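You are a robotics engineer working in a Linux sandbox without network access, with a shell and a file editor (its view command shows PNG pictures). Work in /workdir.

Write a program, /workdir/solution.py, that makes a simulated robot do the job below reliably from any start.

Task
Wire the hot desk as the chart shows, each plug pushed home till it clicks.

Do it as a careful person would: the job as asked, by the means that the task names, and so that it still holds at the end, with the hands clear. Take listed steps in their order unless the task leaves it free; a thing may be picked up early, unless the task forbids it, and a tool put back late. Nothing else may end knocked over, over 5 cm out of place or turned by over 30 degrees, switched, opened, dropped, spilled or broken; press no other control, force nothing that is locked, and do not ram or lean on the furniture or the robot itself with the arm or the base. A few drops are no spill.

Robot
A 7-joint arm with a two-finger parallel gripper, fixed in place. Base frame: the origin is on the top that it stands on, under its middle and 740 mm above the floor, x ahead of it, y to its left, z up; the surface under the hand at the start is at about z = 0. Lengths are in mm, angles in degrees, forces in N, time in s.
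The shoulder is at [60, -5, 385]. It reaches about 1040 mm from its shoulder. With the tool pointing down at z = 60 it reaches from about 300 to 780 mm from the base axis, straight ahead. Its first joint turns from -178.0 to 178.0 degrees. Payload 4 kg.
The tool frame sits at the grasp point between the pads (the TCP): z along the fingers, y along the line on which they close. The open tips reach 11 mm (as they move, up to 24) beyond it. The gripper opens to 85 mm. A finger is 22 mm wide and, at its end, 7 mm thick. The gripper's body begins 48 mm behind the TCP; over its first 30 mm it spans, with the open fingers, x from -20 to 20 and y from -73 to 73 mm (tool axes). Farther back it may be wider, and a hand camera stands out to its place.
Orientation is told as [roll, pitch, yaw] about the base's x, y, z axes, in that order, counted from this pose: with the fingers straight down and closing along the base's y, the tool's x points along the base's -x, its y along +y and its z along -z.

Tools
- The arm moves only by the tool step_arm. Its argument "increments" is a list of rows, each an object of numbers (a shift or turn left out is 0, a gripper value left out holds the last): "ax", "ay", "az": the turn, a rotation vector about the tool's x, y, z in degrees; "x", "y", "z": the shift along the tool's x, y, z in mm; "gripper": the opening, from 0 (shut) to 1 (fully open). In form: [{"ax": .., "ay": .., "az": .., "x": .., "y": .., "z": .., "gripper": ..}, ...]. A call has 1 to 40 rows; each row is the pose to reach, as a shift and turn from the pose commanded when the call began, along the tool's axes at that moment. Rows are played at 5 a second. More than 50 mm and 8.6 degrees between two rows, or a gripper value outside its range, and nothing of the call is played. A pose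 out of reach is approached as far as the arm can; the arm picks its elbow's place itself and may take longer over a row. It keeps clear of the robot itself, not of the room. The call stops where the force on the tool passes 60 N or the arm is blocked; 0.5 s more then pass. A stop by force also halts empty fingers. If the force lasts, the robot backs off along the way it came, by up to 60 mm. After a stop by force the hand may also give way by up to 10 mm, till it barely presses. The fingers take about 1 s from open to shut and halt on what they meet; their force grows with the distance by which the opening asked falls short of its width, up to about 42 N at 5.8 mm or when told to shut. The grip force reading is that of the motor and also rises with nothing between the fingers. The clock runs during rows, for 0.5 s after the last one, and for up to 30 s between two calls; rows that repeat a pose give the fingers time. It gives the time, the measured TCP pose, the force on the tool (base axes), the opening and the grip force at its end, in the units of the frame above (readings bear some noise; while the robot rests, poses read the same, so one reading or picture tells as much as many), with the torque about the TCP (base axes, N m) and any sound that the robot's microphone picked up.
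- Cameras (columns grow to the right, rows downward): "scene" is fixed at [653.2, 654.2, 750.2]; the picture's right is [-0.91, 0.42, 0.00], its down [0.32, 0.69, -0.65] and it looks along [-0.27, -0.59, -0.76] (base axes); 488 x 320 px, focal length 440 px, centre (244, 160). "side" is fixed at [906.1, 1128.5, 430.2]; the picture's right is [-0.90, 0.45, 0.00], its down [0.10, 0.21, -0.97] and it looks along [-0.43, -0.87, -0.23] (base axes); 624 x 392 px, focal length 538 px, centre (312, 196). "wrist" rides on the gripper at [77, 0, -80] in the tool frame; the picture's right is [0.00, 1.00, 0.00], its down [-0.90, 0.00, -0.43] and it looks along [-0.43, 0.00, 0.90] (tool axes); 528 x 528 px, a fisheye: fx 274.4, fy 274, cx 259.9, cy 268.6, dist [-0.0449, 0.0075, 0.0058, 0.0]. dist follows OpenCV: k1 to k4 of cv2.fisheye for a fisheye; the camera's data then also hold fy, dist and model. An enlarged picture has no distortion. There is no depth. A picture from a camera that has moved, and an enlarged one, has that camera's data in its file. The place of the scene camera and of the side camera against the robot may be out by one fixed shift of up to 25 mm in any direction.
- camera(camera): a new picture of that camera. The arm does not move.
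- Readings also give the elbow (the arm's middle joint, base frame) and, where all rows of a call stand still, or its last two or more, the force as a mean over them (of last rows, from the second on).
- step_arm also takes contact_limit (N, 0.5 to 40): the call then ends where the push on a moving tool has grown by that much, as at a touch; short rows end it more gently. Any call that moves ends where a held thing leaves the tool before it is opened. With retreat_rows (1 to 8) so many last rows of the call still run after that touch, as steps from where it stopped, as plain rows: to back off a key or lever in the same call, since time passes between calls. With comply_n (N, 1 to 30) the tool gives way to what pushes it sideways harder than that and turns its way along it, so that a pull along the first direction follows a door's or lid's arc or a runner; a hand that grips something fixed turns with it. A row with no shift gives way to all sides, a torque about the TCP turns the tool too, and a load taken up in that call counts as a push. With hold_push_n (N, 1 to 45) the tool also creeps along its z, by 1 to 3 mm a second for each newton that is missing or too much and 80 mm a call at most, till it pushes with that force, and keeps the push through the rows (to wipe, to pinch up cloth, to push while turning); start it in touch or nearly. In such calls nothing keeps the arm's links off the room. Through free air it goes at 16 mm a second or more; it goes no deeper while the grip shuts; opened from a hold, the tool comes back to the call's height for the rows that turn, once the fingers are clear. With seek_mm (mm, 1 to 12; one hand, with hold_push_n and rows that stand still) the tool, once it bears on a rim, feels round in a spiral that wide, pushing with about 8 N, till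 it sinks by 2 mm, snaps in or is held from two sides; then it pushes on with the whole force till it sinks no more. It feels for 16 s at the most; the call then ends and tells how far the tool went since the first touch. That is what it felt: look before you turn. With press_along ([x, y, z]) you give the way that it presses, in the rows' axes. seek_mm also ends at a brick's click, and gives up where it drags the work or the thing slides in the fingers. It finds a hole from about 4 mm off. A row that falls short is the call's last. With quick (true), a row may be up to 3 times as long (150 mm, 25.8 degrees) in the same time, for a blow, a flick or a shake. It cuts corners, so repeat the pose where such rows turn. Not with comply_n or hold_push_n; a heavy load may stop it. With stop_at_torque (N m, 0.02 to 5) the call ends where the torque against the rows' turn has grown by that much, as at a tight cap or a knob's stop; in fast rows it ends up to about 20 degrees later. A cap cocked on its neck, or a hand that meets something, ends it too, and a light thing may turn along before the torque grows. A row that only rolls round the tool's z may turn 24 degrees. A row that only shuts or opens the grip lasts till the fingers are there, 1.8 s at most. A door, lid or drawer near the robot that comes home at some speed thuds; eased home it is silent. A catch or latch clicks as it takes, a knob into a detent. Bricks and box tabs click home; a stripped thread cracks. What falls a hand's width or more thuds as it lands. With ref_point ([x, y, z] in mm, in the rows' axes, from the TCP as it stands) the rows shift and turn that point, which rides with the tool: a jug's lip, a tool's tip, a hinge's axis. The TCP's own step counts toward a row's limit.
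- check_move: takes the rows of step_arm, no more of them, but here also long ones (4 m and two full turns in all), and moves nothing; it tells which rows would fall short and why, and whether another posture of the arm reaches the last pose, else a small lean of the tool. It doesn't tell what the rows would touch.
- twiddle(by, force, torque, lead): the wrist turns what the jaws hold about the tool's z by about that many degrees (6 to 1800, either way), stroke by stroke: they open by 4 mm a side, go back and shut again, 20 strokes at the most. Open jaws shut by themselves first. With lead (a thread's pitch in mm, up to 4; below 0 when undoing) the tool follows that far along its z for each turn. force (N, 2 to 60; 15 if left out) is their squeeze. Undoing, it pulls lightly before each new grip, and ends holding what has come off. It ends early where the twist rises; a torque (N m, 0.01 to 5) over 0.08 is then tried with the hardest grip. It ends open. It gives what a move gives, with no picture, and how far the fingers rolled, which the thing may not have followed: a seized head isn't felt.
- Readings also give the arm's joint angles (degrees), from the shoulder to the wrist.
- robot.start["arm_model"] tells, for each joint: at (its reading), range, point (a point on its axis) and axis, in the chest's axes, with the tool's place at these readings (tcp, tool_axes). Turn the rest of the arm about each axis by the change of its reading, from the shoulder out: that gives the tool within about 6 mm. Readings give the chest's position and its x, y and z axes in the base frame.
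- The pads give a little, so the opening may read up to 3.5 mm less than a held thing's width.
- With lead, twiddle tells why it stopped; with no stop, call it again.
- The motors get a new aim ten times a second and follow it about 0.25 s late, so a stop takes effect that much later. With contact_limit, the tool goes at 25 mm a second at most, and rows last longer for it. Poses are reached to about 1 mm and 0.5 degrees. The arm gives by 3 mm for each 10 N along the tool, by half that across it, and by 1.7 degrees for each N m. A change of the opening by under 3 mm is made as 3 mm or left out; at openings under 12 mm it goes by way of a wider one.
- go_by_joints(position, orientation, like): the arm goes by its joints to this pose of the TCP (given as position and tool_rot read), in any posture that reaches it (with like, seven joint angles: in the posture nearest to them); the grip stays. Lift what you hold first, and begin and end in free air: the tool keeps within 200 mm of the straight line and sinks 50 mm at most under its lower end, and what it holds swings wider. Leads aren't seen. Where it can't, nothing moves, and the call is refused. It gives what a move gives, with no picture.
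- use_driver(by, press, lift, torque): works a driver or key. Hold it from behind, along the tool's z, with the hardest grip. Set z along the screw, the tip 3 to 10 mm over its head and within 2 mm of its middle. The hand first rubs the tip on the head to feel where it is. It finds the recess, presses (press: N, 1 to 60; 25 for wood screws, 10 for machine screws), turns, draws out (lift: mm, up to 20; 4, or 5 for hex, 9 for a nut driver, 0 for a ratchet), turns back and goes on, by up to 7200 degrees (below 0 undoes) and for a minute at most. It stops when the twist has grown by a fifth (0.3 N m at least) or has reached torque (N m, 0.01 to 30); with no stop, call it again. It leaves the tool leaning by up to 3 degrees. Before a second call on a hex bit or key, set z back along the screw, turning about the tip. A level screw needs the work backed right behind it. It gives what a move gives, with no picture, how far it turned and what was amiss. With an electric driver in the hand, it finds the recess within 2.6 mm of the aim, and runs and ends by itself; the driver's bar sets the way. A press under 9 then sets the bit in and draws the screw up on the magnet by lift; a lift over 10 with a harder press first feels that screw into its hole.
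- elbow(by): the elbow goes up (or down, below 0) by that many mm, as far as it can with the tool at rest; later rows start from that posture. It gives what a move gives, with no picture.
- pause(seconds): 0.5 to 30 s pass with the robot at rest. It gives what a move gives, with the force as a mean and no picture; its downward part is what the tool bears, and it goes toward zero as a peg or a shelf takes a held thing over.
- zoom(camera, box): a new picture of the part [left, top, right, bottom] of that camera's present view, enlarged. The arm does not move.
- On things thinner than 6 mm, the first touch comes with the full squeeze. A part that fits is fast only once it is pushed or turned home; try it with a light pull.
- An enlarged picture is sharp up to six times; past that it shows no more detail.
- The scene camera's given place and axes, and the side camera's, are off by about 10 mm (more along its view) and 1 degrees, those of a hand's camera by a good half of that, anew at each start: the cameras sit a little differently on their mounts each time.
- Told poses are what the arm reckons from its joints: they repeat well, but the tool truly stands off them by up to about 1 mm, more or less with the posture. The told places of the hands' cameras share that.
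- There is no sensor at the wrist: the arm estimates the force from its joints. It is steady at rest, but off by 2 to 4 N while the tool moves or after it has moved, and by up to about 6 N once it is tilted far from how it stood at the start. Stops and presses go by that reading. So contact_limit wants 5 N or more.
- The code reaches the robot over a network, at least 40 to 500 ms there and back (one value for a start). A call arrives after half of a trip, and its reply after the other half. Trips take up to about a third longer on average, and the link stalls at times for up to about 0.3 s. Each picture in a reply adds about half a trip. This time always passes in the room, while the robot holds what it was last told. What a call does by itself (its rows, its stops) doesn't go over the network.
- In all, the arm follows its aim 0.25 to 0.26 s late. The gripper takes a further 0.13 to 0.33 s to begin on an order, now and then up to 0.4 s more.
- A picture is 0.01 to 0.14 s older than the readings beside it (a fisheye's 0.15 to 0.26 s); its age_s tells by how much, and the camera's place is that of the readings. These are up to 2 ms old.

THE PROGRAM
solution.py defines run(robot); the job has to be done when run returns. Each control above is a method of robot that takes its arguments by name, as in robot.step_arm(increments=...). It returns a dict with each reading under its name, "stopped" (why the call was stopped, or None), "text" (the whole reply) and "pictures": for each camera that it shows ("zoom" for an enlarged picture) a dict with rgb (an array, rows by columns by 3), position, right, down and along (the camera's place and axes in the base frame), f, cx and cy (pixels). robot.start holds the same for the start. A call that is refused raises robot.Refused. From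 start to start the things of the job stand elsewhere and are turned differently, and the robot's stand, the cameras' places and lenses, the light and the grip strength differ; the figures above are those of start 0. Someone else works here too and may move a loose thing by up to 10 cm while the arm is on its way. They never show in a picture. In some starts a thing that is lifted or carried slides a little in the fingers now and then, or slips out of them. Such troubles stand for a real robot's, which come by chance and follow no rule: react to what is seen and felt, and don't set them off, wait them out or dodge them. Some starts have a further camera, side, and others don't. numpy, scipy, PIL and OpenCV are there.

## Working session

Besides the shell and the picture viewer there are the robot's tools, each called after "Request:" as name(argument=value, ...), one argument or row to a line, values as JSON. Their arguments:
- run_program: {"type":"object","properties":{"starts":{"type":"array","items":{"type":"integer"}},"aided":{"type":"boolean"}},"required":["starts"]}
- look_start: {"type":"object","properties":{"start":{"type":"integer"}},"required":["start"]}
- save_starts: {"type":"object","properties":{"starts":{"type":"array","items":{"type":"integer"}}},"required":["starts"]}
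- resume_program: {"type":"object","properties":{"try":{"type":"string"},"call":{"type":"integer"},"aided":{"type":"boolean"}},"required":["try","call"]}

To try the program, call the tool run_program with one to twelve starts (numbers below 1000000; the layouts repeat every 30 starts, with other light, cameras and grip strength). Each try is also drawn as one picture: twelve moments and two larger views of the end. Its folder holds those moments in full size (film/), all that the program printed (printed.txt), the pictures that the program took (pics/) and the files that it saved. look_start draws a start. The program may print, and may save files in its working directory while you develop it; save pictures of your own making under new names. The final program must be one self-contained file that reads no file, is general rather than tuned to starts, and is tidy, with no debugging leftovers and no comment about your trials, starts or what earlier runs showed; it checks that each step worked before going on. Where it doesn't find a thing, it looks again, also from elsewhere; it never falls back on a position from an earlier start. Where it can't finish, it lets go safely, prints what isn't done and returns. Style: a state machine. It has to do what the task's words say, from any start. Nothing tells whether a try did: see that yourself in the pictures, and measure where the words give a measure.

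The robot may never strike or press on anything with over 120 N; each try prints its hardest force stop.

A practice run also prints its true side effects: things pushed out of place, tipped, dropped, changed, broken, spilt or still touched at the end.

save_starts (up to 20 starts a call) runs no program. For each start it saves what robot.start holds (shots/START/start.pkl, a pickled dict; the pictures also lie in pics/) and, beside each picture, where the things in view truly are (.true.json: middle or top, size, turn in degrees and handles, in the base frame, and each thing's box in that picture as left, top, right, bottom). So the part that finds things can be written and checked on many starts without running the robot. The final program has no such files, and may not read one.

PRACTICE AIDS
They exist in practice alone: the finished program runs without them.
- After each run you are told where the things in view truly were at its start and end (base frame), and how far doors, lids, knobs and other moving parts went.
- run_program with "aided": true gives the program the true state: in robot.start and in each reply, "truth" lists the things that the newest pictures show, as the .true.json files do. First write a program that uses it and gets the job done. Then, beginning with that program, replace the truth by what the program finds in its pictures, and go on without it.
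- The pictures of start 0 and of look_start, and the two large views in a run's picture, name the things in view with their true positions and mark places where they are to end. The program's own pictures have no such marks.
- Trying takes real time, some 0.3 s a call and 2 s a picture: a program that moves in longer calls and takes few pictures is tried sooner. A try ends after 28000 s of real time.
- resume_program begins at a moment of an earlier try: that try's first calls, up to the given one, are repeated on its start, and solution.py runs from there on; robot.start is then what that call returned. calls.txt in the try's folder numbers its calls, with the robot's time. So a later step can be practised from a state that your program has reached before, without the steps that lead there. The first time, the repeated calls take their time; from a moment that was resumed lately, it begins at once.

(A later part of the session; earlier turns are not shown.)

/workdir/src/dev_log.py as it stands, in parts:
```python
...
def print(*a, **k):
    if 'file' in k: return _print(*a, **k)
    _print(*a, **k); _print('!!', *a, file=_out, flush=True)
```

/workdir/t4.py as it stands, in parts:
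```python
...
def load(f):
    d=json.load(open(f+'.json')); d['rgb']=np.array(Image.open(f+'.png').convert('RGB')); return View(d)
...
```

```bash
cd /workdir && cat src/e_plan.py src/dev_log.py src/dev_x.py lg.sh show.py lib.py
```

```text
# ------------------------------------------------------------------ planning a pick and a carry

CORD_REACH = 330.0    # how far a plug may go from the socket that holds its other end
CARRY_HEIGHT = 125.0
HOVER = 1.5           # the gap between a plug's tip and the socket before the push

# Where a plug is to go: the poses that will do, the socket (None for a place on the desk),
# and whether the plug is to stay there.
Goal = namedtuple("Goal", "poses socket final")
# A way to take a plug: the tool's pose, the finger gap to come with, the width to expect.
Grasp = namedtuple("Grasp", "tool opening width")
# One pick and carry: the postures lead from above the cords to just before the grasp.
Plan = namedtuple("Plan", "grasp postures goal end")


def rolled(T, angle):
    return T @ pose(axes=turn([angle, 0, 0]))


def grip_pose(angle, below):
    """The tool's pose in a plug's frame.

    The fingers slant forward by the angle from the -z axis, and their lower corner lies so far
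    below the plug's axis.  The nose stays free, and the camera looks down on it.
    """
    c, s, _ = level(angle)
    axes = np.column_stack([(c, 0, s), (0, -1, 0), (s, 0, -c)])
    corner = np.array([10 - 2 * FINGER_HALF * c, 0, -below])
    return pose(corner - axes @ (-FINGER_HALF, 0, FINGER_TIP), axes)


def upright_face(T):
    """A plug's pose, rolled so that its uppermost face is z; and whether that is a narrow one."""
    quarter = max(range(4), key=lambda k: rolled(T, 90 * k)[2, 2])
    return rolled(T, 90 * quarter), quarter % 2 == 1


def lying_grasps(T, kind, space, any_way):
    """Ways to take a lying plug, best first.

    The space is the free width on its left and right: up to any cord, and up to any thick thing.
    """
    face, narrow = upright_face(T)
    width, height = kind.body[:0:-1] if narrow else kind.body[1:]
    if abs(face[2, 1]) < 0.3:
        face = frame(face[:3, 3], face[:3, 0], UP)
    deep = min(space[0]) > 10.5
    left, right = np.clip(np.array(space[0 if deep else 1]) - 8.5, 2.5, 7.0)
    below = height / 2 - (1.5 if deep else 5.0)
    straight = [(angle, 0, 0) for angle in (55, 60, 48, 42)]
    askew = [(angle, side * swing, side * sign * lean) for angle in (55, 45, 30, 10)
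             for swing, lean in ((0, 0), (14, 0), (0, 14), (14, 14), (0, 24))
             for side in (-1, 1) for sign in (-1, 1)]
    for angle, swing, lean in dict.fromkeys(straight + askew if any_way else straight):
        opening = width + left + right + 26 * level(abs(swing))[1] + height * level(abs(lean))[1]
        raised = (opening / 2 + 4) * level(abs(lean))[1]
        aside = pose((0, (left - right) / 2, raised), turn([0, 0, swing]) @ turn([lean, 0, 0]))
        yield Grasp(face @ aside @ grip_pose(angle, below), opening, width)


def standing_grasps(T, kind):
    """Ways to take a plug that stands in a socket."""
    for angle, quarter in product((60, 75, 90, 50), range(4)):
        c, s, _ = level(angle)
        width = kind.body[1 + quarter % 2]
        grip = grip_pose(angle, FINGER_HALF * s + 6 * c)
        yield Grasp(rolled(T, 90 * quarter) @ grip, width + 16, width)


def held_pose(plug, tool):
    """The pose that a plug takes in the tool's frame once the fingers have squared it."""
    T = inverse(tool) @ plug
    axes = T[:3, :3]
    across = max((sign * axes[:, k] for sign in (-1, 1) for k in (1, 2)), key=lambda v: v[1])
    axis = np.cross(across, (0, 1, 0))
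    return pose(T[:3, 3] * (1, 0, 1), Rotation.from_rotvec(
        axis / max(np.linalg.norm(axis), 1e-9) * np.arccos(min(across[1], 1))).as_matrix() @ axes)


def carry_ways(start, end, closing, detours):
    """Runs of plug poses from start to end, each with a penalty.

    The plug swings round the vertical on its way to a detour, and tips over before or after.
    The closing axis of the fingers is given in the plug's frame.
    """
    short = wrap(bearing(end[:3, :3] @ closing) - bearing(start[:3, :3] @ closing))
    for swing, penalty in ((short, 0), (short - np.copysign(360, short), 6)):
        tipping = turn_vector((turn([0, 0, swing]) @ start[:3, :3]).T @ end[:3, :3])
        tips = (0.3, 0.6, 0.0) if abs(swing) < 150 else (0.0, 0.3)
        for out, tip, height in product(detours, tips, (end[2, 3], end[2, 3] + 70)):
            def key(place, z, swung, tipped):
                return np.array([*place[:2], z, swung, tipped])

            a, b = start[:3, 3], end[:3, 3]
            keys = [key(a, a[2], 0, 0), key(a, max(a[2], height - 30), 0, 0.8 * tip),
                    key(b + out, height, 1, tip), key(b, b[2], 1, 1)]
            units = np.array([35, 35, 35, 12 / max(abs(swing), 1), 12 / max(np.linalg.norm(tipping), 1)])
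            steps = np.vstack([np.linspace(p, q, 2 + int(np.abs((q - p) / units).max()))[1:]
                               for p, q in zip(keys, keys[1:])])
            yield penalty, [pose(k[:3], turn([0, 0, k[3] * swing]) @ start[:3, :3] @ turn(k[4] * tipping))
                            for k in steps]


def plan_carry(room, front, lead_in, hold, end, anchor, joints=None):
    """The postures for taking a held plug from the last tool pose of lead_in to above its end.

    Returns (cost, postures of lead_in, postures of the carry), or None.
    """
    to_tool = inverse(hold)
    to_socket = end[2, 3] > 30
    detours = [out * front for out in ((130, 60, 210) if to_socket else (0, 60))]
    start = lead_in[-1] @ hold
    above = pose((*end[:2, 3], CARRY_HEIGHT if to_socket else 60), end[:3, :3])
    descent = [T @ to_tool for T in between(above, end, 30, 10)]
    if (joint_path(descent, room)[1] is None or room.hand_clearance(descent, 30.0, False).min() < 1
            or joint_path(lead_in, room, joints)[1] is None):
        return None
    best = None
    for penalty, plugs in carry_ways(start, above, hold[1, :3], detours):
        if best and best[0] < 0.6 * len(plugs) + penalty:
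            break
        if anchor is not None:
            taut = np.linalg.norm([T[:3, 3] - anchor for T in [start] + plugs], axis=1)
            if taut.max() > max(CORD_REACH, taut[0] + 10):
                continue
        tools = [T @ to_tool for T in plugs]
        free = room.hand_clearance(tools, 16.0)
        if np.any(free < np.minimum(6 + 5 * np.arange(len(tools)), 18)):
            continue
        cost, path = joint_path(lead_in + tools + descent, room, joints)
        if path is not None and (best is None or cost + penalty < best[0]):
            best = (cost + penalty, path[:len(lead_in)], path[len(lead_in):-len(descent)])
    return best


import pickle, time
np.set_printoptions(precision=2, suppress=True, linewidth=200)
_n = [0]
def log(*a):
    print(f'[{time.process_time():.0f}]', *a, flush=True)
def dump(tag, views, colour, *poses):
    _n[0] += 1
    pickle.dump((tag, [v.__dict__ for v in views], colour, poses), open(f'd{_n[0]:03d}_{tag}.pkl', 'wb'))
import atexit
_out = open('log.txt', 'w')
def log(*a):
    print(f'[{time.process_time():.0f}]', *a, file=_out, flush=True)
_print = print
def print(*a, **k):
    if 'file' in k: return _print(*a, **k)
    _print(*a, **k); _print('!!', *a, file=_out, flush=True)
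def run(robot):
    arm=Arm.__new__(Arm); arm.robot=robot; arm.sounds=[]; arm.note(robot.start); T0=arm.pose.copy()
    tip=place_in(T0,(10,0,36))
    def show(tag,r):
        t=[(x['centre'],x.get('tilt'),x['yaw']) for x in robot.camera(camera='wrist').get('truth',[]) if x['name']=='yellow plug' and x['centre'][2]>25]
        print(tag,(arm.pose[:3,3]-T0[:3,3]),turn_vector(T0[:3,:3].T@arm.pose[:3,:3]),'F',arm.force@arm.pose[:3,:3],'M',np.array(r['ft_torque'])@arm.pose[:3,:3],arm.sounds,str(arm.stopped)[:40],t)
    show('start',robot.start)
    def push(T,n=4): return arm.play([T]*n,hold_push_n=20,press_along=(-arm.pose[2,:3]).tolist())
    show('push',push(arm.pose,8))
    for d in (3,3,-3,-3,-3,-3,-3):
        P=pose((10,0,36))
        show(f'rock {d}',push(arm.pose@P@pose(axes=turn([0,d,0]))@inverse(P),6))
        if arm.sounds: break
#!/bin/bash
grep -v -E 'spot|\] >|\] cal|\] row' /workdir/runs/$1/log.txt | sed -E 's/^\[[0-9]+\] +//; s/: it sank and bears again.*//; s/  +/ /g; s/\[ /[/g; s/\[\[20.0, 20.0\], \[20.0, 20.0\]\]//; s/pitch.roll//' | cut -c1-${2:-130}
from lib import *
ims=[]
for f in sys.argv[3:]:
    tag,vs,c,poses=pickle.load(open(f,'rb'))
    for d in vs:
        im=draw(mkview(d),poses[0],c,int(sys.argv[2])); cv2.putText(im,f[-26:-4],(2,12),0,.45,(255,0,0)); ims.append(im)
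sheet(ims,int(sys.argv[1]),'v/c.png')
import glob,pickle,sys,json,time
src=''.join(open(f).read() for f in sorted(glob.glob('/workdir/src/[a-z]_*.py')))
exec(compile(src,'ALL','exec'))
from PIL import Image
np.set_printoptions(precision=2,suppress=True,linewidth=200)
def mkview(d):
    v=View.__new__(View); v.__dict__.update(d); return v
def draw(view,T,colour,size=None):
    im=np.clip(view.rgb*(110/np.median(view.rgb)),0,255).astype(np.uint8); im=cv2.resize(im,None,fx=2,fy=2,interpolation=cv2.INTER_CUBIC)
    p,n,r,parts=outline(view,T,kind_of(colour)); m,s=outline_pixels(view,T,p,n,r)
    out,w=find_edges(view,colour,m,n,s,parts,0.5)
    for a,b,c,o,ww in zip(m,n,s,out,w):
        t=b[::-1]*[1,-1]*c*0.6
        cv2.line(im,tuple(np.round((2*(a-t)-.5)*16).astype(int)),tuple(np.round((2*(a+t)-.5)*16).astype(int)),(0,255,0) if abs(o)<.3 and ww>.15 else (255,0,0),1,cv2.LINE_AA,4)
    c=2*view.pixels(T[:3,3]+T[:3,0]*2); h=int(min(2*s.mean()*30,520))
    c=np.clip(c,h,im.shape[0]-h).astype(int)
    return cv2.resize(im[c[1]-h:c[1]+h,c[0]-h:c[0]+h],(size or 400,)*2,interpolation=cv2.INTER_AREA)
def sheet(ims,cols,out):
    h=max(i.shape[0] for i in ims); w=max(i.shape[1] for i in ims)
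    W=np.zeros((h*((len(ims)+cols-1)//cols),w*cols,3),np.uint8)
    for k,i in enumerate(ims): W[k//cols*h:k//cols*h+i.shape[0],k%cols*w:k%cols*w+i.shape[1]]=i
    Image.fromarray(W).save(out)
def log(*a): print(*a)
def dump(*a): pass
class FakeRobot:
    class Refused(Exception): pass
    def __init__(s,st): s.start=pickle.load(open(f'/workdir/shots/{st}/start.pkl','rb'))
def mock(st,x,y,b):
    j=Job(FakeRobot(st)); j.row=frame((x,y,0),level(b),UP); j.room.furnish(j.row); j.front=-j.row[:3,1]
    j.sockets={n:place_in(j.row,(p.along,0,p.height)) for n,p in PORTS.items()}
    return j
def why(room,T,opening,desk=False):
    balls=hand_balls(opening); P=place_in(T,balls[:,:3]); out=[]
    for n,(A,m,h) in room.boxes.items():
        b=np.abs((P-m)@A)-h; d=np.linalg.norm(np.maximum(b,0),axis=1)+np.minimum(b.max(axis=1),0)-balls[:,3]
        out.append((round(d.min(),1),n,balls[d.argmin()].round().tolist()))
    return min(out)
def truth_plugs(st):
    T={}
    for f in glob.glob(f'/workdir/shots/{st}/pics/*.true.json'):
        for t in json.load(open(f))['things']:
            if 'plug' in t['name']: T[tuple(t['centre'])]=t
    return [Plug(t['name'].split()[0],frame(t['centre'],level(t['yaw']+90),UP)) for t in T.values()]
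```

```bash
cd /workdir && cat src/f_job.py
```

```text
# ------------------------------------------------------------------ the state machine

# The part of the desk where leads are looked for, in the row's frame.
DESK_ALONG, DESK_ACROSS = np.arange(-150.0, 780), np.arange(-470.0, -26)


class Plug:
    """A plug that is not home yet: lying, or standing loose in a socket."""

    def __init__(self, colour, T, socket=None, clutter=0.0):
        self.colour, self.kind, self.pose = colour, kind_of(colour), T
        self.socket, self.clutter = socket, clutter
        self.space = ((20.0, 20.0), (20.0, 20.0))


class Job:
    """Each state is a method that does one step, checks it and returns the next state."""

    MOST_SETBACKS = 6

    def __init__(self, robot):
        self.arm = Arm(robot)
        self.room = self.arm.room
        self.row = self.front = self.sockets = None
        self.home = set()        # the sockets whose plugs have clicked in
        self.loose = []          # the plugs last seen lying on the desk
        self.failures = []       # the places where taking a plug did not work
        self.plug = None         # the plug being worked on
        self.plan = None
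        self.maps = None         # the last survey's likeness maps
        self.hold = None         # the plug's pose in the tool's frame while it is held

    def run(self):
        state, setbacks = self.find_devices, 0
        while state and setbacks < self.MOST_SETBACKS:
            log('>', state.__name__)  # DEV
            try:
                state = state()
            except (Setback, self.arm.robot.Refused) as trouble:
                print(f"{state.__name__}: {trouble}")
                state, setbacks = self.recover, setbacks + 1
        if state:
            self.give_up()
        missing = [f"{colour} lead at {socket}" for colour, ends in CHART.items()
                   for socket in ends if socket not in self.home]
        print("Not done: " + ", ".join(missing) if missing else "All plugs are home.")

    # ---- the sockets

    def find_devices(self):
        """Look down on the desk from several places until the row of sockets shows."""
        arm, views = self.arm, []
        arm.move(shifted(arm.pose, max(0, 400 - arm.pose[2, 3]) * UP), mm=40, opening=30)
        for direction, top in ((22, 22), (40, 130), (0, 270), (-25, 0), (65, 65)):
            target = 540 * level(direction)
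            try:
                arm.aim(target, [UP, UP - 0.2 * level(direction)], 520, 20, top + np.arange(-30, 31, 15))
            except Setback:
                continue
            views += [arm.zoom(target + side * arm.pose[:3, 1], 270) for side in (-170, 170)]
            score, self.row = find_row(views)
            log('row', score, self.row[:3, 3], bearing(self.row[:3, 0]), arm.joints)  # DEV
            if score > 0.6:
                self.room.furnish(self.row)
                self.front = -self.row[:3, 1]
                return self.measure_sockets
        self.row = None
        raise Setback("the sockets are not in sight")

    def measure_sockets(self):
        """Sight the sockets from several sides, which also calibrates the camera's mount."""
        arm, row, sightings = self.arm, self.row, []
        arm.drift, arm.mount_error = np.zeros(3), np.eye(4)
        looks = [(150, (0, -0.25, 1), 90), (380, (0, -0.6, 1), 90), (380, (-0.3, -0.1, 1), 0),
                 (150, (0.2, -0.2, 1), 180), (280, (0, -0.3, 1), 270), (80, (0, -0.6, 1), 45),
                 (420, (-0.5, -0.3, 1), 45), (250, (0, -0.1, 1), 135)]
        seen_from = 0
        for along, outward, top in looks:
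            headings = bearing(row[:3, 0]) + top + np.arange(-30, 31, 15)
            try:
                arm.aim(place_in(row, (along, 0, 35)), [row[:3, :3] @ outward], 340, 14, headings)
            except Setback:
                continue
            count = len(sightings)
            for middle, radius in ((82, 110), (325, 105), (490, 60)):
                if abs(middle - along) < 220:
                    sightings += sight_sockets(arm.zoom(place_in(row, (middle, 0, 35)), radius), row)
            seen_from += len(sightings) > count + 1
            log('cal', along, len(sightings) - count)  # DEV
            if seen_from >= 4 and len({sighting[0] for sighting in sightings}) >= len(PORTS) - 1:
                break
        if seen_from < 3:
            self.row = None
            raise Setback("the sockets do not show well enough")
        arm.drift, arm.mount_error, self.row, places, misses = adjust(sightings, row)
        log('drift', arm.drift, 'miss', np.median(misses), misses.max(), 'row', self.row[:3, 3], bearing(self.row[:3, 0]))  # DEV
        if np.median(misses) > 0.6:
            self.row = None
            raise Setback("the sightings of the sockets disagree")
        self.sockets = dict(zip(PORTS, places))
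        self.front = -self.row[:3, 1]
        self.room.furnish(self.row)
        return self.survey

    def seat(self, socket, depth, roll=0):
        """The pose of a plug whose tip is so deep in a socket."""
        kind = KINDS[PORTS[socket].kind]
        height = kind.body[0] / 2 + kind.nose[0] - depth
        return rolled(frame(self.sockets[socket] + height * UP, -UP, self.front), roll)

    def socket_goal(self, socket, final=True):
        rolls = range(0, 360, 30) if PORTS[socket].kind == "barrel" else (0, 180)
        return Goal([self.seat(socket, -HOVER, roll) for roll in rolls], socket, final)

    def open_sockets(self, colour):
        return [socket for socket in CHART[colour] if socket not in self.home]

    def anchor(self, colour):
        """Where the lead is held fast, if one of its plugs is home."""
        filled = [socket for socket in CHART[colour] if socket in self.home]
        return self.sockets[filled[0]] + 40 * UP if filled else None

    # ---- choosing a plug

    def plan_view(self, view, plane, xs, ys):
        """Likeness maps of a lattice of points, without what hand and devices hide."""
        points = lattice(plane, xs, ys)
        valid = clear_of_hand(view, points) & ~self.room.hidden(view.eye, plane, xs, ys)
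        if valid.mean() < 0.02:
            return dict.fromkeys(CHART, np.zeros(valid.shape, np.float32))
        return likeness_maps(view.colours(points), 1 / (xs[1] - xs[0]), valid)

    def tries_at(self, T):
        return sum(np.linalg.norm(T[:3, 3] - place) < 20 for place in self.failures)

    def survey(self):
        """Find the plugs that lie on the desk."""
        arm, row = self.arm, self.row
        if len(self.home) == 2 * len(CHART):
            return self.verify
        plane, xs, ys = row @ pose((0, 0, 9)), DESK_ALONG, DESK_ACROSS
        self.maps = dict.fromkeys(CHART, 0)
        lengthwise = bearing(self.front) + np.array([0, 20, -20, 180, 160, 200])
        looks = [(290, (70, 290, 510), 200), (520, (520,), 260), (80, (80,), 260), (300, (300,), 260)]
        spots = []
        for above, targets, radius in looks:
            outwards = [UP, UP - 0.2 * row[:3, 0], UP + 0.2 * row[:3, 0], UP - 0.4 * row[:3, 0]]
            try:
                arm.aim(place_in(row, (above, -180, 0)), outwards, 480, 22,
                        lengthwise if len(targets) > 1 else None)
            except Setback:
                continue
            for along in targets:
                view = arm.zoom(place_in(row, (along, -180, 0)), radius)
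                maps = self.plan_view(view, plane, xs, ys)
                for colour in CHART:
                    self.maps[colour] = np.maximum(self.maps[colour], maps[colour])
                    for score, x, y, heading in spot_plugs(maps[colour], kind_of(colour)):
                        T = plane @ pose((xs[x], ys[y], 0), turn([0, 0, heading]))
                        clutter = clutter_round(maps, colour, x, y, heading)
                        spots.append((score - 0.12 * self.tries_at(T), Plug(colour, T, clutter=clutter)))
            self.loose, sure = [], 0
            for score, plug in sorted(spots, key=lambda spot: -spot[0]):
                same = [other.pose for other in self.loose if other.colour == plug.colour]
                if (len(same) < len(self.open_sockets(plug.colour))
                        and all(gap(T, plug.pose)[0] > 20 for T in same)):
                    self.loose.append(plug)
                    sure += score > 0.78
                    log('  spot', plug.colour, round(float(score), 2), place_in(inverse(row), plug.pose[:3, 3])[:2].round(), round(wrap(bearing(plug.pose[:3, 0]) - bearing(row[:3, 0]))), round(float(plug.clutter), 2))  # DEV
            if sure == 2 * len(CHART) - len(self.home):
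                break
        if not self.loose:
            raise Setback("no loose plug is in sight")
        return self.choose

    def within_reach(self, socket):
        """Whether a plug taken from the desk can go into this socket without a change of grip."""
        return postures(self.seat(socket, 0) @ grip_pose(55, 5), self.room)[1].min() < 0.9

    def awkward_sockets(self, colour):
        """The lead's open sockets that need a change of grip; they are filled first."""
        return sorted((s for s in self.open_sockets(colour) if not self.within_reach(s)),
                      key=lambda s: PORTS[s].along)

    def goals(self, plug):
        """Where to take a plug, best first: its socket, or one where the grip can be changed."""
        ends, awkward = self.open_sockets(plug.colour), self.awkward_sockets(plug.colour)
        if plug.socket:
            ends = awkward[:1] or sorted(ends, key=lambda socket: socket != plug.socket)
        elif awkward:
            free = [s for s, port in PORTS.items() if port.kind == PORTS[ends[0]].kind
                    and s not in self.home and self.within_reach(s)]
            free.sort(key=lambda s: abs(PORTS[s].along - PORTS[awkward[0]].along))
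            return [self.socket_goal(socket, final=False) for socket in free]
        else:
            ends.sort(key=lambda s: -PORTS[s].along * (plug.pose[:3, 0] @ self.row[:3, 0]))
        return [self.socket_goal(socket) for socket in ends]

    def desk_goals(self, plug):
        """Free places on the desk from which the plug could be taken to its socket."""
        here = inverse(self.row) @ plug.pose
        heading, anchor = bearing(here[:3, 0]), self.anchor(plug.colour)
        places = []
        for x, y, way in product(range(40, 600, 40), (-110, -150, -190, -240), (0, -30, 180, 210)):
            T = self.row @ pose((x, y, plug.kind.body[2] / 2), turn([0, 0, way]))
            pull = 0 if anchor is None else np.linalg.norm(T[:3, 3] - anchor)
            if pull < CORD_REACH - 30 and gap(T, plug.pose)[0] > 35:
                clutter = clutter_round(self.maps, plug.colour, x - DESK_ALONG[0], y - DESK_ACROSS[0], way)
                places.append((gap(T, plug.pose)[0] / 100 + abs(wrap(way - heading)) / 60
                               + 20 * clutter, T))
        found = 0
        for _, T in sorted(places, key=lambda place: place[0])[:40]:
            laid = Plug(plug.colour, T)
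            if found < 3 and self.make_plan(laid, self.goals(laid), False):
                found += 1
                yield Goal([rolled(T, roll) for roll in (0, 90, 180, 270)], None, False)

    def way_in(self, plug, grasp):
        """Tool poses from above the cords down to just before a grasp, or None."""
        before = self.approach(plug, grasp)
        if self.room.hand_clearance([before, grasp.tool], grasp.opening, False).min() > 1.5:
            for entry in ways_out(before, CORD_HEIGHT):
                poses = chain([entry, before])
                if (self.room.hand_clearance(poses, grasp.opening).min() > 1.5
                        and joint_path(poses + [grasp.tool], self.room)[1] is not None):
                    return poses
        return None

    def ends(self, goal, hold):
        """The poses of a goal that suit a grip, best first."""
        if goal.socket:
            return sorted(goal.poses, key=lambda T: (T @ inverse(hold))[:3, 0] @ -self.front)[:5]
        return [shifted(max(goal.poses, key=lambda T: (T @ inverse(hold))[2, 0]), 3 * UP)]

    def make_plan(self, plug, goals, any_way):
        """Choose a grasp and a goal for a plug: a Plan, or None."""
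        grasps = (standing_grasps(plug.pose, plug.kind) if plug.socket
                  else lying_grasps(plug.pose, plug.kind, plug.space, any_way))
        grasps = [(grasp, way) for grasp in grasps if (way := self.way_in(plug, grasp))]
        for goal in goals if grasps else ():
            options = []
            for grasp, way_in in grasps:
                hold = held_pose(plug.pose, grasp.tool)
                lead_in = way_in + chain([grasp.tool, self.lifted(plug, grasp.tool)])
                for end in self.ends(goal, hold):
                    way = plan_carry(self.room, self.front, lead_in, hold, end, self.anchor(plug.colour))
                    if way:
                        options.append((way[0], Plan(grasp, way[1][:len(way_in)], goal, end)))
                        break
                if options and (not plug.socket or len(options) > 3):
                    break
            if options:
                return min(options, key=lambda option: option[0])[1]
        return None

    def any_plan(self, plug):
        """A plan for a plug, by way of a better place on the desk if need be."""
        return (self.make_plan(plug, self.goals(plug), False)
                or self.make_plan(plug, self.desk_goals(plug), True))

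    @staticmethod
    def approach(plug, grasp):
        return backed(grasp.tool, 45, 0) if plug.socket else backed(grasp.tool, 20, 25)

    @staticmethod
    def lifted(plug, tool):
        return backed(tool, 0, 45) if plug.socket else backed(tool, 8, 32)

    def difficulty(self, plug):
        ends, awkward = self.open_sockets(plug.colour), self.awkward_sockets(plug.colour)
        here = inverse(self.row) @ plug.pose
        score = 6 * plug.clutter + 2 * self.tries_at(plug.pose) + len(ends) - here[1, 3] / 500
        if awkward:
            towards = PORTS[awkward[0]].along - np.mean([PORTS[s].along for s in ends])
            score -= 0.4 if here[0, 0] * towards < 0 else 0.8
        return score

    def choose(self):
        """Take the plug that lies freest, finishing first a lead that is half in."""
        options = [(self.difficulty(plug) + 0.9 * detour, detour, plug)
                   for plug in self.loose for detour in (False, True)]
        for _, detour, plug in sorted(options, key=lambda option: option[0]):
            goals = self.desk_goals(plug) if detour else self.goals(plug)
            self.plug, self.plan = plug, self.make_plan(plug, goals, detour)
            if self.plan:
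                return self.inspect
            log('  no plan', detour, plug.colour, plug.pose[:3, 3])  # DEV
        raise Setback("no plug can be taken to its socket")

    # ---- taking a plug

    def inspect(self):
        """Measure the plug from near by, and see how much room the fingers have."""
        arm, plug = self.arm, self.plug
        self.failures.append(plug.pose[:3, 3])
        if plug.socket:
            side = self.row[:3, 0]
            arm.aim(plug.pose[:3, 3], [self.front + UP + k * side for k in (0, -0.5, 0.5, -1)], 230, 10,
                    near=self.plan.postures[0])
            self.views = [arm.zoom(plug.pose[:3, 3], 40)]
            plug.pose, share = fit_plug(self.views, plug.colour, plug.pose, (2, 1, 1, 2, 2, 6),
                                        floor=self.sockets[plug.socket][2])
        else:
            ahead, side = plug.pose[:3, 0], plug.pose[:3, 1]
            arm.aim(plug.pose[:3, 3], [UP - k * ahead for k in (0.15, 0.4, -0.2, 0.7)], 250, 10,
                    near=self.plan.postures[0])
            view = arm.zoom(plug.pose[:3, 3], 55)
            plane, span = pose((*plug.pose[:2, 3], 9)), np.arange(-75.0, 76)
            spots = spot_plugs(self.plan_view(view, plane, span, span)[plug.colour], plug.kind)
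            if not spots:
                raise Setback(f"the {plug.colour} plug is no longer there")
            _, x, y, heading = min(spots, key=lambda spot: np.hypot(span[spot[1]], span[spot[2]]))
            plug.pose = fit_plug([view], plug.colour, plane @ pose((span[x], span[y], -2), turn([0, 0, heading])),
                                 (3, 3, 1.5, 3, 3, 8))[0]
            ahead, side = unit(plug.pose[:3, 0] * (1, 1, 0)), unit(plug.pose[:3, 1] * (1, 1, 0))
            maps = self.plan_view(view, frame((*plug.pose[:2, 3], 5), ahead, UP), SPAN, SPAN)
            plug.space = free_widths(maps, plug.kind)
            side = side * np.sign(side @ self.front)
            arm.aim(plug.pose[:3, 3], [UP + j * side - k * ahead for k in (0.15, 0.6) for j in (0.55, -0.55)],
                    250, 10, near=self.plan.postures[0])
            self.views = [view, arm.zoom(plug.pose[:3, 3], 40)]
            plug.pose, share = fit_plug(self.views, plug.colour, plug.pose, (3, 3, 4, 15, 10, 5), 4.0)
        log('  inspect', plug.colour, round(share, 2), plug.pose[:3, 3], 'pitch/roll', np.degrees(np.arcsin(plug.pose[2, :2])), np.round(plug.space, 1).tolist())  # DEV
        dump('inspect', self.views, plug.colour, plug.pose)  # DEV
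        if share < 0.45:
            raise Setback(f"the {plug.colour} plug does not show clearly")
        self.plan = self.any_plan(plug)
        if self.plan is None:
            raise Setback(f"the {plug.colour} plug cannot be taken as it lies")
        log('  plan', plug.colour, self.plan.goal[1:], 'tool z', self.row[:3, :3].T @ self.plan.grasp.tool[:3, 2], self.plan.postures[-1].round())  # DEV
        return self.take

    def take(self):
        """Bring the fingers round the plug and shut them."""
        arm, plug, grasp = self.arm, self.plug, self.plan.grasp
        before = self.approach(plug, grasp)
        arm.fingers(grasp.opening)
        arm.travel(self.plan.postures[:1])
        arm.follow(self.plan.postures)
        arm.settle(before)
        arm.rest()
        view = arm.zoom(plug.pose[:3, 3], 35)
        if plug.socket:
            found, share = fit_plug(self.views + [view], plug.colour, plug.pose, (2, 2, 2, 3, 5, 5),
                                    floor=self.sockets[plug.socket][2])
        else:
            found, share = fit_plug([view], plug.colour, plug.pose, (3, 3, 0.1, 0.3, 0.1, 3))
        log('  last look', round(share, 2), (inverse(plug.pose) @ found)[:3, 3], turn_vector((inverse(plug.pose) @ found)[:3, :3]))  # DEV
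        dump('last', [view], plug.colour, found)  # DEV
        if share < 0.45:
            raise Setback(f"the {plug.colour} plug has moved")
        tool = shifted(grasp.tool, found[:3, 3] - plug.pose[:3, 3])
        plug.pose = found
        if not arm.move(tool, contact_limit=10):
            raise Setback("the fingers met something beside the plug")
        arm.fingers(0)
        if abs(arm.opening - grasp.width + 0.3) > 2.0:
            raise Setback(f"the fingers did not close on the {plug.colour} plug alone")
        self.hold = held_pose(plug.pose, arm.pose)
        self.hold_seen, share = self.see_hold(self.hold)
        if share < 0.4:
            raise Setback(f"the {plug.colour} plug does not sit well in the fingers")
        along = (inverse(self.hold) @ self.hold_seen)[0, 3]
        self.hold = self.hold @ pose((along * (abs(along) > 1.2), 0, 0))
        if not arm.move(self.lifted(plug, arm.pose), contact_limit=25):
            raise Setback(f"the {plug.colour} plug does not come up")
        return self.carry

    def see_hold(self, expected):
        """Fit the held plug in a picture: its pose in the tool's frame, and the share that fits."""
        arm = self.arm
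        arm.rest()
        view = arm.zoom(place_in(arm.pose @ self.hold, (4, 0, 0)), 32)
        seen, share = fit_held(view, self.plug.colour, expected)
        change = inverse(expected) @ seen  # DEV
        log('  hold', round(arm.opening, 1), round(share, 2), change[:3, 3], turn_vector(change[:3, :3]))  # DEV
        dump('hold', [view], self.plug.colour, view.hand @ seen, view.hand @ expected)  # DEV
        return seen, share

    def check_hold(self):
        """See that the plug is still in the fingers, and allow for any slide.

        The fit has a steady bias at this angle of view, so only its change is used.
        """
        if self.arm.opening < self.plan.grasp.width - 4:
            self.hold = None
            raise Setback(f"the {self.plug.colour} plug has slipped out")
        seen, share = self.see_hold(self.hold_seen)
        if share < 0.4:
            raise Setback(f"the {self.plug.colour} plug has shifted far in the fingers")
        if gap(seen, self.hold_seen)[0] > 0.7 or gap(seen, self.hold_seen)[1] > 2.5:
            self.hold = held_pose(seen @ inverse(self.hold_seen) @ self.hold, np.eye(4))
            self.hold_seen = seen

    def carry(self):
        """Take the plug to just above its goal."""
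        arm, end = self.arm, self.plan.end
        way = plan_carry(self.room, self.front, [arm.pose], self.hold, end,
                         self.anchor(self.plug.colour), arm.joints)
        if way is None:
            raise Setback("no free way for the plug")
        arm.follow(way[2])
        if not arm.move(shifted(end, 12 * UP) @ inverse(self.hold), contact_limit=15):
            raise Setback("something is in the way above the goal")
        self.check_hold()
        return self.insert if self.plan.goal.socket else self.lay_down

    def lay_down(self):
        """Lower the held plug until it rests, to take it anew."""
        arm = self.arm
        arm.move(shifted(self.plan.end, -2 * UP) @ inverse(self.hold), contact_limit=6)
        self.plug = None
        return self.release

    # ---- plugging in

    def depth(self, socket):
        """How deep the held plug's tip is in a socket, by the arm's readings."""
        kind = self.plug.kind
        tip = place_in(self.arm.pose @ self.hold, (kind.body[0] / 2 + kind.nose[0], 0, 0))
        return self.sockets[socket][2] - tip[2]

    def press(self, T, force, **options):
        self.arm.play([T] * 8, hold_push_n=force, press_along=(-self.arm.pose[2, :3]).tolist(), **options)

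    def insert(self):
        """Feel for the socket and push the plug home, or just stand it there."""
        arm, plug, (_, socket, final) = self.arm, self.plug, self.plan.goal
        since = len(arm.sounds)
        for aside in ((0, 0), (2.5, 2.5), (-2.5, -2.5)):
            start = self.plan.end @ pose((0, *aside)) @ inverse(self.hold)
            arm.move(shifted(start, 4 * UP))
            arm.move(start, contact_limit=8)
            self.press(arm.pose, 24 if final else 6, seek_mm=5)
            log('  push', socket, round(self.depth(socket), 1), arm.sounds[since:], (inverse(self.plan.end) @ arm.pose @ self.hold)[1:3, 3], str(arm.stopped)[17:70])  # DEV
            if final and self.depth(socket) > 2.5:
                self.rock(socket, since)
            if final and arm.heard("snap", since):
                self.home.add(socket)
                self.plug = None
                return self.release
            if not final and self.depth(socket) > 4:
                self.plug = Plug(plug.colour, arm.pose @ self.hold, socket)
                return self.release
            arm.move(shifted(arm.pose, (self.depth(socket) + 12) * UP), contact_limit=30)
            self.check_hold()
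        raise Setback(f"the {plug.colour} plug did not go into {socket}")

    def rock(self, socket, since):
        """Rock a plug that sticks in its socket to and fro while pushing, until it clicks."""
        arm = self.arm
        for angle in (0, 3, -3, -3, -3, 3, 3, 3, 3, 3, -3, -3, -3, -3, -3, -3, 3, 3, 3):
            if arm.heard("snap", since) or arm.opening < self.plan.grasp.width - 4:
                return
            pivot = pose(self.sockets[socket] - 3 * UP, arm.pose[:3, :3])
            self.press(pivot @ pose(axes=turn([0, angle, 0])) @ inverse(pivot) @ arm.pose, 22)
            log('  rock', angle, round(self.depth(socket), 1), arm.sounds[since:], arm.force)  # DEV

    def withdraw(self):
        """Draw the open fingers back and up, clear of the cords."""
        arm = self.arm
        for back in (60, 30, 0):
            T = backed(arm.pose, back, 0)
            if self.room.hand_clearance(T, arm.opening) > 3 and arm.move(T, contact_limit=12):
                break
        for T in ways_out(arm.pose, CORD_HEIGHT):
            if joint_path(chain([arm.pose, T]), self.room)[1] is not None:
                arm.move(T, contact_limit=12)
                break

    def release(self):
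        self.arm.fingers(self.plan.grasp.width + 14)
        self.hold = None
        self.withdraw()
        if self.plug is None:
            return self.survey
        self.plan = self.any_plan(self.plug)
        if self.plan is None:
            raise Setback("the standing plug cannot be taken again")
        return self.inspect

    def verify(self):
        return None

    def recover(self):
        """After a setback: put down what is held, get the hand clear and look again."""
        arm = self.arm
        if self.hold is not None and arm.opening > self.plan.grasp.width - 4:
            arm.move(shifted(arm.pose, max(0, 90 - tip_height(arm.pose)) * UP), contact_limit=20)
            held = Plug(self.plug.colour, arm.pose @ self.hold)
            for goal in self.desk_goals(held):
                end, = self.ends(goal, self.hold)
                if plan_carry(self.room, self.front, [arm.pose], self.hold, end,
                              self.anchor(held.colour), arm.joints):
                    self.plan = self.plan._replace(goal=goal, end=end)
                    return self.carry
        self.hold = None
        arm.fingers(30)
        if tip_height(arm.pose) < CORD_HEIGHT - 20:
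            self.withdraw()
        return self.survey if self.sockets else self.find_devices

    def give_up(self):
        pass


def run(robot):
    Job(robot).run()
```

```bash
cd /workdir && ls runs | tail -8; ls runs/016_start0 runs/016_start21 | head -120 | tr '\n' ' '; python3 - <<'E'
import json,glob
for f in sorted(glob.glob('shots/0/pics/*.true.json'))[:1]:
    for t in json.load(open(f))['things']: print({k:v for k,v in t.items() if k!='box'})
E
```

```text
012_start0
012_start21
013_start0
013_start21
014_start21
015_start21
016_start0
016_start21
runs/016_start0: calls.txt d001_inspect.pkl d002_last.pkl d003_hold.pkl d004_hold.pkl d005_inspect.pkl d006_last.pkl d007_hold.pkl d008_hold.pkl d009_inspect.pkl d010_last.pkl d011_hold.pkl d012_hold.pkl d013_inspect.pkl d014_last.pkl d015_hold.pkl d016_hold.pkl d017_inspect.pkl d018_last.pkl d019_hold.pkl d020_hold.pkl d021_inspect.pkl d022_last.pkl d023_hold.pkl d024_hold.pkl d025_inspect.pkl d026_last.pkl d027_hold.pkl d028_hold.pkl d029_inspect.pkl d030_last.pkl d031_hold.pkl d032_hold.pkl d033_inspect.pkl d034_last.pkl d035_hold.pkl d036_hold.pkl d037_hold.pkl d038_hold.pkl d039_hold.pkl film film.png log.txt pics printed.txt solution.py  runs/016_start21: calls.txt d001_inspect.pkl d002_last.pkl d003_hold.pkl d004_hold.pkl d005_inspect.pkl d006_last.pkl d007_hold.pkl d008_hold.pkl d009_inspect.pkl d010_last.pkl d011_hold.pkl d012_hold.pkl d013_inspect.pkl d014_last.pkl d015_hold.pkl d016_hold.pkl d017_inspect.pkl d018_last.pkl d019_hold.pkl d020_hold.pkl d021_hold.pkl d022_hold.pkl d023_hold.pkl film film.png log.txt pics printed.txt solution.py {'name': 'blue lead', 'centre': [346.0, 177.0, 4.0], 'corners': [[449.0, 322.0, 7.0], [244.0, 32.0, 7.0], [244.0, 32.0, 7.0], [449.0, 322.0, 7.0]], 'top_z': 7.0}
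{'name': 'blue plug', 'centre': [464.0, 339.0, 7.0], 'size': [15.0, 13.0, 49.0], 'yaw': -42.0, 'tilt': 90, 'foot_top_z': [0.0, 13.0]}
{'name': 'blue plug', 'centre': [229.0, 15.0, 7.0], 'size': [15.0, 13.0, 49.0], 'yaw': 138.0, 'tilt': 90, 'foot_top_z': [0.0, 13.0]}
{'name': 'white lead', 'centre': [369.0, 186.0, 2.0], 'corners': [[217.0, 96.0, 5.0], [217.0, 96.0, 5.0], [523.0, 274.0, 5.0], [523.0, 274.0, 5.0]], 'top_z': 5.0}
{'name': 'white plug', 'centre': [540.0, 286.0, 5.0], 'size': [16.0, 10.0, 45.0], 'yaw': -54.0, 'tilt': 90, 'foot_top_z': [0.0, 10.0]}
{'name': 'white plug', 'centre': [202.0, 82.0, 5.0], 'size': [16.0, 10.0, 45.0], 'yaw': 132.0, 'tilt': 90, 'foot_top_z': [0.0, 10.0]}
{'name': 'yellow lead', 'centre': [311.0, -13.0, 3.0], 'corners': [[404.0, 141.0, 7.0], [218.0, -168.0, 7.0], [218.0, -168.0, 7.0], [404.0, 141.0, 7.0]], 'top_z': 7.0}
{'name': 'yellow plug', 'centre': [416.0, 160.0, 7.0], 'size': [15.0, 13.0, 49.0], 'yaw': -31.0, 'tilt': 90, 'foot_top_z': [0.0, 13.0]}
{'name': 'yellow plug', 'centre': [207.0, -187.0, 7.0], 'size': [15.0, 13.0, 49.0], 'yaw': 149.0, 'tilt': 90, 'foot_top_z': [0.0, 13.0]}
{'name': 'black lead', 'centre': [469.0, 100.0, 3.0], 'corners': [[584.0, 238.0, 6.0], [353.0, -38.0, 6.0], [353.0, -38.0, 6.0], [584.0, 238.0, 6.0]], 'top_z': 6.0}
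{'name': 'black plug', 'centre': [598.0, 254.0, 6.0], 'size': [12.0, 12.0, 46.0], 'yaw': -40.0, 'tilt': 90, 'foot_top_z': [0.0, 12.0]}
{'name': 'black plug', 'centre': [340.0, -54.0, 6.0], 'size': [12.0, 12.0, 46.0], 'yaw': 140.0, 'tilt': 90, 'foot_top_z': [0.0, 12.0]}
{'name': 'wiring chart', 'centre': [678.0, -80.0, 140.0], 'size': [420.0, 155.0, 279.0], 'yaw': -137.0, 'tilt': 0, 'foot_top_z': [0.0, 279.0]}
{'name': 'thumb nut', 'centre': [728.0, 424.0, 7.0], 'size': [26.0, 26.0, 13.0], 'yaw': 45.0, 'tilt': 0, 'foot_top_z': [0.0, 13.0]}
{'name': 'corner brush', 'centre': [677.0, 476.0, 11.0], 'size': [46.0, 46.0, 22.0], 'yaw': 45.0, 'tilt': 0, 'foot_top_z': [0.0, 22.0]}
```

```bash
cd /workdir && ./lg.sh 016_start0 150 | head -90; cat t5.py
```

```text
drift [-0.37 0.97 0.52] miss 0.11474316717244998 0.17703832553859514 row [706.93 233.18 -0.16] -135.00205809550408
no plan False yellow [207.7 -183.99 8.84]
no plan False yellow [414.19 158.24 8.84]
inspect black 0.88 [597.81 253.66 5.38]  [-0.68 -1.85] 
plan black ('dock POWER', True) tool z [-0.81 -0.07 -0.58] [34. 76. 38. 119. -140. 84. 154.]
last look 0.94 [1.21 -0.08 -0.03] [0.34 0. 0.18]
hold 12.1 0.83 [-0.45 0.29 1.02] [-0.42 8.31 -1.52]
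hold 12.1 0.83 [3.17 -0.41 -5.59] [-0.11 1.54 0.87]
push dock POWER 12.7 ['snap'] [-0.52 -7.38] it sank and bears again, or is held from two sides; 
no plan False black [407.11 4.09 8.84]
no plan False yellow [209.11 -185.41 8.84]
no plan True black [407.11 4.09 8.84]
no plan False yellow [415.6 156.82 8.84]
inspect yellow 0.9 [207.67 -185.62 6.39]  [0.52 -0.7 ] 
plan yellow (None, False) tool z [0.73 0.39 -0.57] [13. 73. -9. 137. -102. -52. -38.]
last look 0.96 [0.62 0.28 -0.08] [0.47 -0. -0.06]
hold 15.2 0.8 [1.11 -0.31 0.61] [0.64 9.43 1.91]
hold 15.2 0.77 [0.32 0. -0.78] [1.53 -4.54 0.42]
no plan False black [405.7 5.5 8.84]
inspect yellow 0.9 [231.41 -89.3 6.48]  [0.58 -0.42] [[2.5, 20.0], [20.0, 20.0]]
plan yellow ('panel PHONE', False) tool z [0.82 0.09 -0.57] [-7. 76. -38. 115. 56. 81. 150.]
last look 0.92 [0.53 -0.02 -0.06] [0.01 -0.01 -0.09]
hold 14.9 0.69 [0.66 0.03 -1.16] [0.16 8.63 -0.16]
hold 14.9 0.74 [0. 0.07 -0.16] [-0.18 -5.26 0.48]
push panel PHONE 6.3 [] [-0.53 0.58] it sank and bears again, or is held from two sides; 
inspect yellow 1.0 [459.77 -14.21 58.69]  [-86.16 0.69] 
plan yellow ('phone LINE', True) tool z [0.51 0.06 -0.86] [15. 55. -0. 87. 20. 65. 17.]
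last look 0.83 [-1.66 0.13 1.14] [0.83 -0.77 0.06]
hold 12.7 0.79 [0.11 0.64 -0.1 ] [-0.21 -0.12 3.64]
hold 12.7 0.89 [0.81 1.78 -0.24] [-0.25 -0.04 -9.02]
push phone LINE 9.4 [] [-1.33 -0.08] it sank and bears again, or is held from two sides; 
rock 0 9.6 [] [-1.66 0.12 19.92]
rock 3 12.9 ['snap'] [-0.51 2.01 20.05]
no plan False black [407.11 4.09 8.84]
inspect yellow 0.83 [454.99 150.5 7.01]  [-2.55 -3.12] 
plan yellow ('panel PHONE', True) tool z [-0.64 -0.47 -0.61] [-11. 65. 10. 117. 95. -62. 3.]
last look 0.91 [0.88 -0.26 -0.05] [0.29 -0. 0.04]
hold 14.9 0.7 [0.21 0.37 1.34] [-0.69 10.72 -1.39]
hold 15.2 0.7 [1.23 -0.25 -2.11] [0.39 -6.32 1.28]
push panel PHONE 6.9 [] [-0.24 0.5 ] 
rock 0 7.0 [] [-3.15 4.92 20.85]
rock 3 7.6 [] [-2.01 5.4 22.85]
rock -3 7.9 [] [-2.33 4.16 21.03]
rock -3 7.9 [] [-0.02 2. 20.67]
rock -3 8.0 [] [0.11 1.69 21.64]
rock 3 8.7 [] [1.41 1.99 22.16]
rock 3 14.2 ['snap'] [1.09 -0.69 18.86]
no plan False black [407.11 4.09 8.84]
no plan True black [407.11 4.09 8.84]
inspect white 0.9 [542.79 289.51 4.49]  [0.07 1.35] 
plan white ('light USB', True) tool z [-0.77 0.27 -0.57] [59. 75. 27. 132. -4. -73. -35.]
last look 0.93 [0.59 0.06 0.02] [-0.08 0. 0.15]
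hold 16.1 0.7 [-0.07 -0.26 1.83] [-0.18 10.67 0.1 ]
hold 16.1 0.4 [0.7 0.28 -0.93] [0.1 -2.46 -0.13]
!! carry: the white plug has shifted far in the fingers
no plan False black [405.7 5.5 8.84]
no plan True black [405.7 5.5 8.84]
inspect blue 0.91 [303.51 47.85 6.21]  [-0.64 1.76] [[2.5, 20.0], [20.0, 20.0]]
plan blue ('panel DATA', True) tool z [0.74 -0.33 -0.58] [-6. 78. -39. 85. 33. 89. 153.]
last look 0.85 [0.95 -0.15 -0.06] [-0.04 0. -0.03]
hold 14.9 0.7 [0.32 -0.4 -1.04] [0.86 2.76 0.03]
hold 15.2 0.62 [0.19 0.16 -0.16] [1.03 -1.02 1.42]
push panel DATA 13.3 ['snap'] [-0.36 0. ] it sank and bears again, or is held from two sides; 
no plan False black [405.7 2.68 8.84]
inspect blue 0.87 [493.4 296.16 6.17]  [-0.3 -1.28] 
plan blue ('dock DATA', True) tool z [-0.38 -0.72 -0.58] [-0. 70. -5. 87. -58. 60. 153.]
last look 0.94 [0.83 -0.18 -0.06] [0.04 -0. 0.04]
hold 14.9 0.69 [0.06 0.53 0.69] [-1.15 8.68 -1.17]
hold 14.9 0.74 [1.04 -0.68 -2. ] [0.21 -6.93 0.96]
push dock DATA 7.2 [] [-1.46 0.29] it sank and bears again, or is held from two sides; 
rock 0 7.3 [] [-7.08 -1.49 18.6 ]
rock 3 7.6 [] [-11.12 -0.77 22.8 ]
rock -3 7.7 [] [-8.99 -0.37 21.51]
rock -3 7.5 [] [-6.47 -2.06 21.81]
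rock -3 7.3 [] [-5.85 -4.12 21.18]
rock 3 7.5 [] [-7.61 -3.1 21.87]
rock 3 9.9 [] [-8.2 -2.18 21.97]
rock 3 14.1 ['snap'] [-4.2 -1.74 20.74]
no plan False black [407.11 4.09 8.84]
no plan True black [407.11 4.09 8.84]
inspect white 0.98 [417.95 122.74 5.28]  [0.02 0.02] [[2.5, 20.0], [20.0, 20.0]]
plan white ('dock USB', True) tool z [0.7 -0.43 -0.57] [6. 86. -34. 46. 24. 109. 162.]
last look 0.98 [0.67 -0.15 -0.02] [0.01 0.02 -0.06]
hold 16.1 0.71 [0.25 -0.04 -0.28] [-0.24 2.14 0.15]
hold 16.1 0.44 [-4.83 0.78 7.33] [-0.62 -3.29 0.02]
push dock USB 1.7 [] [5.62 4.1 ] 
hold 16.1 0.42 [-0.19 -0.12 1.07] [0.2 -4.88 -0.09]
push dock USB 4.0 [] [9.88 12.34] 
rock 0 4.2 [] [-6.52 -6.93 20.27]
rock 3 4.6 [] [-7.76 -6.95 21.79]
from lib import *
for run in ('013_start21','013_start0'):
  A=[];B=[]
  for f in sorted(glob.glob(f'runs/{run}/d*.pkl')):
    tag,vs,c,poses=pickle.load(open(f,'rb'))
    for d in vs:
        v=mkview(d); A.append(np.hstack([v.hand[:3,:3],np.eye(3)])); B.append(v.told[:3,3]-v.hand[:3,3])
  A=np.vstack(A);B=np.concatenate(B); x=np.linalg.lstsq(A,B,rcond=None)[0]; print(x,(A@x-B).std(),len(B)//3)
  x=np.linalg.lstsq(A[:,:3],B,rcond=None)[0]; print(x,(A[:,:3]@x-B).std())
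M=np.array([Arm(FakeRobot(s)).mount[:3,3] for s in range(30)]); print(M.mean(0),M.std(0),M.min(0),M.max(0))
```

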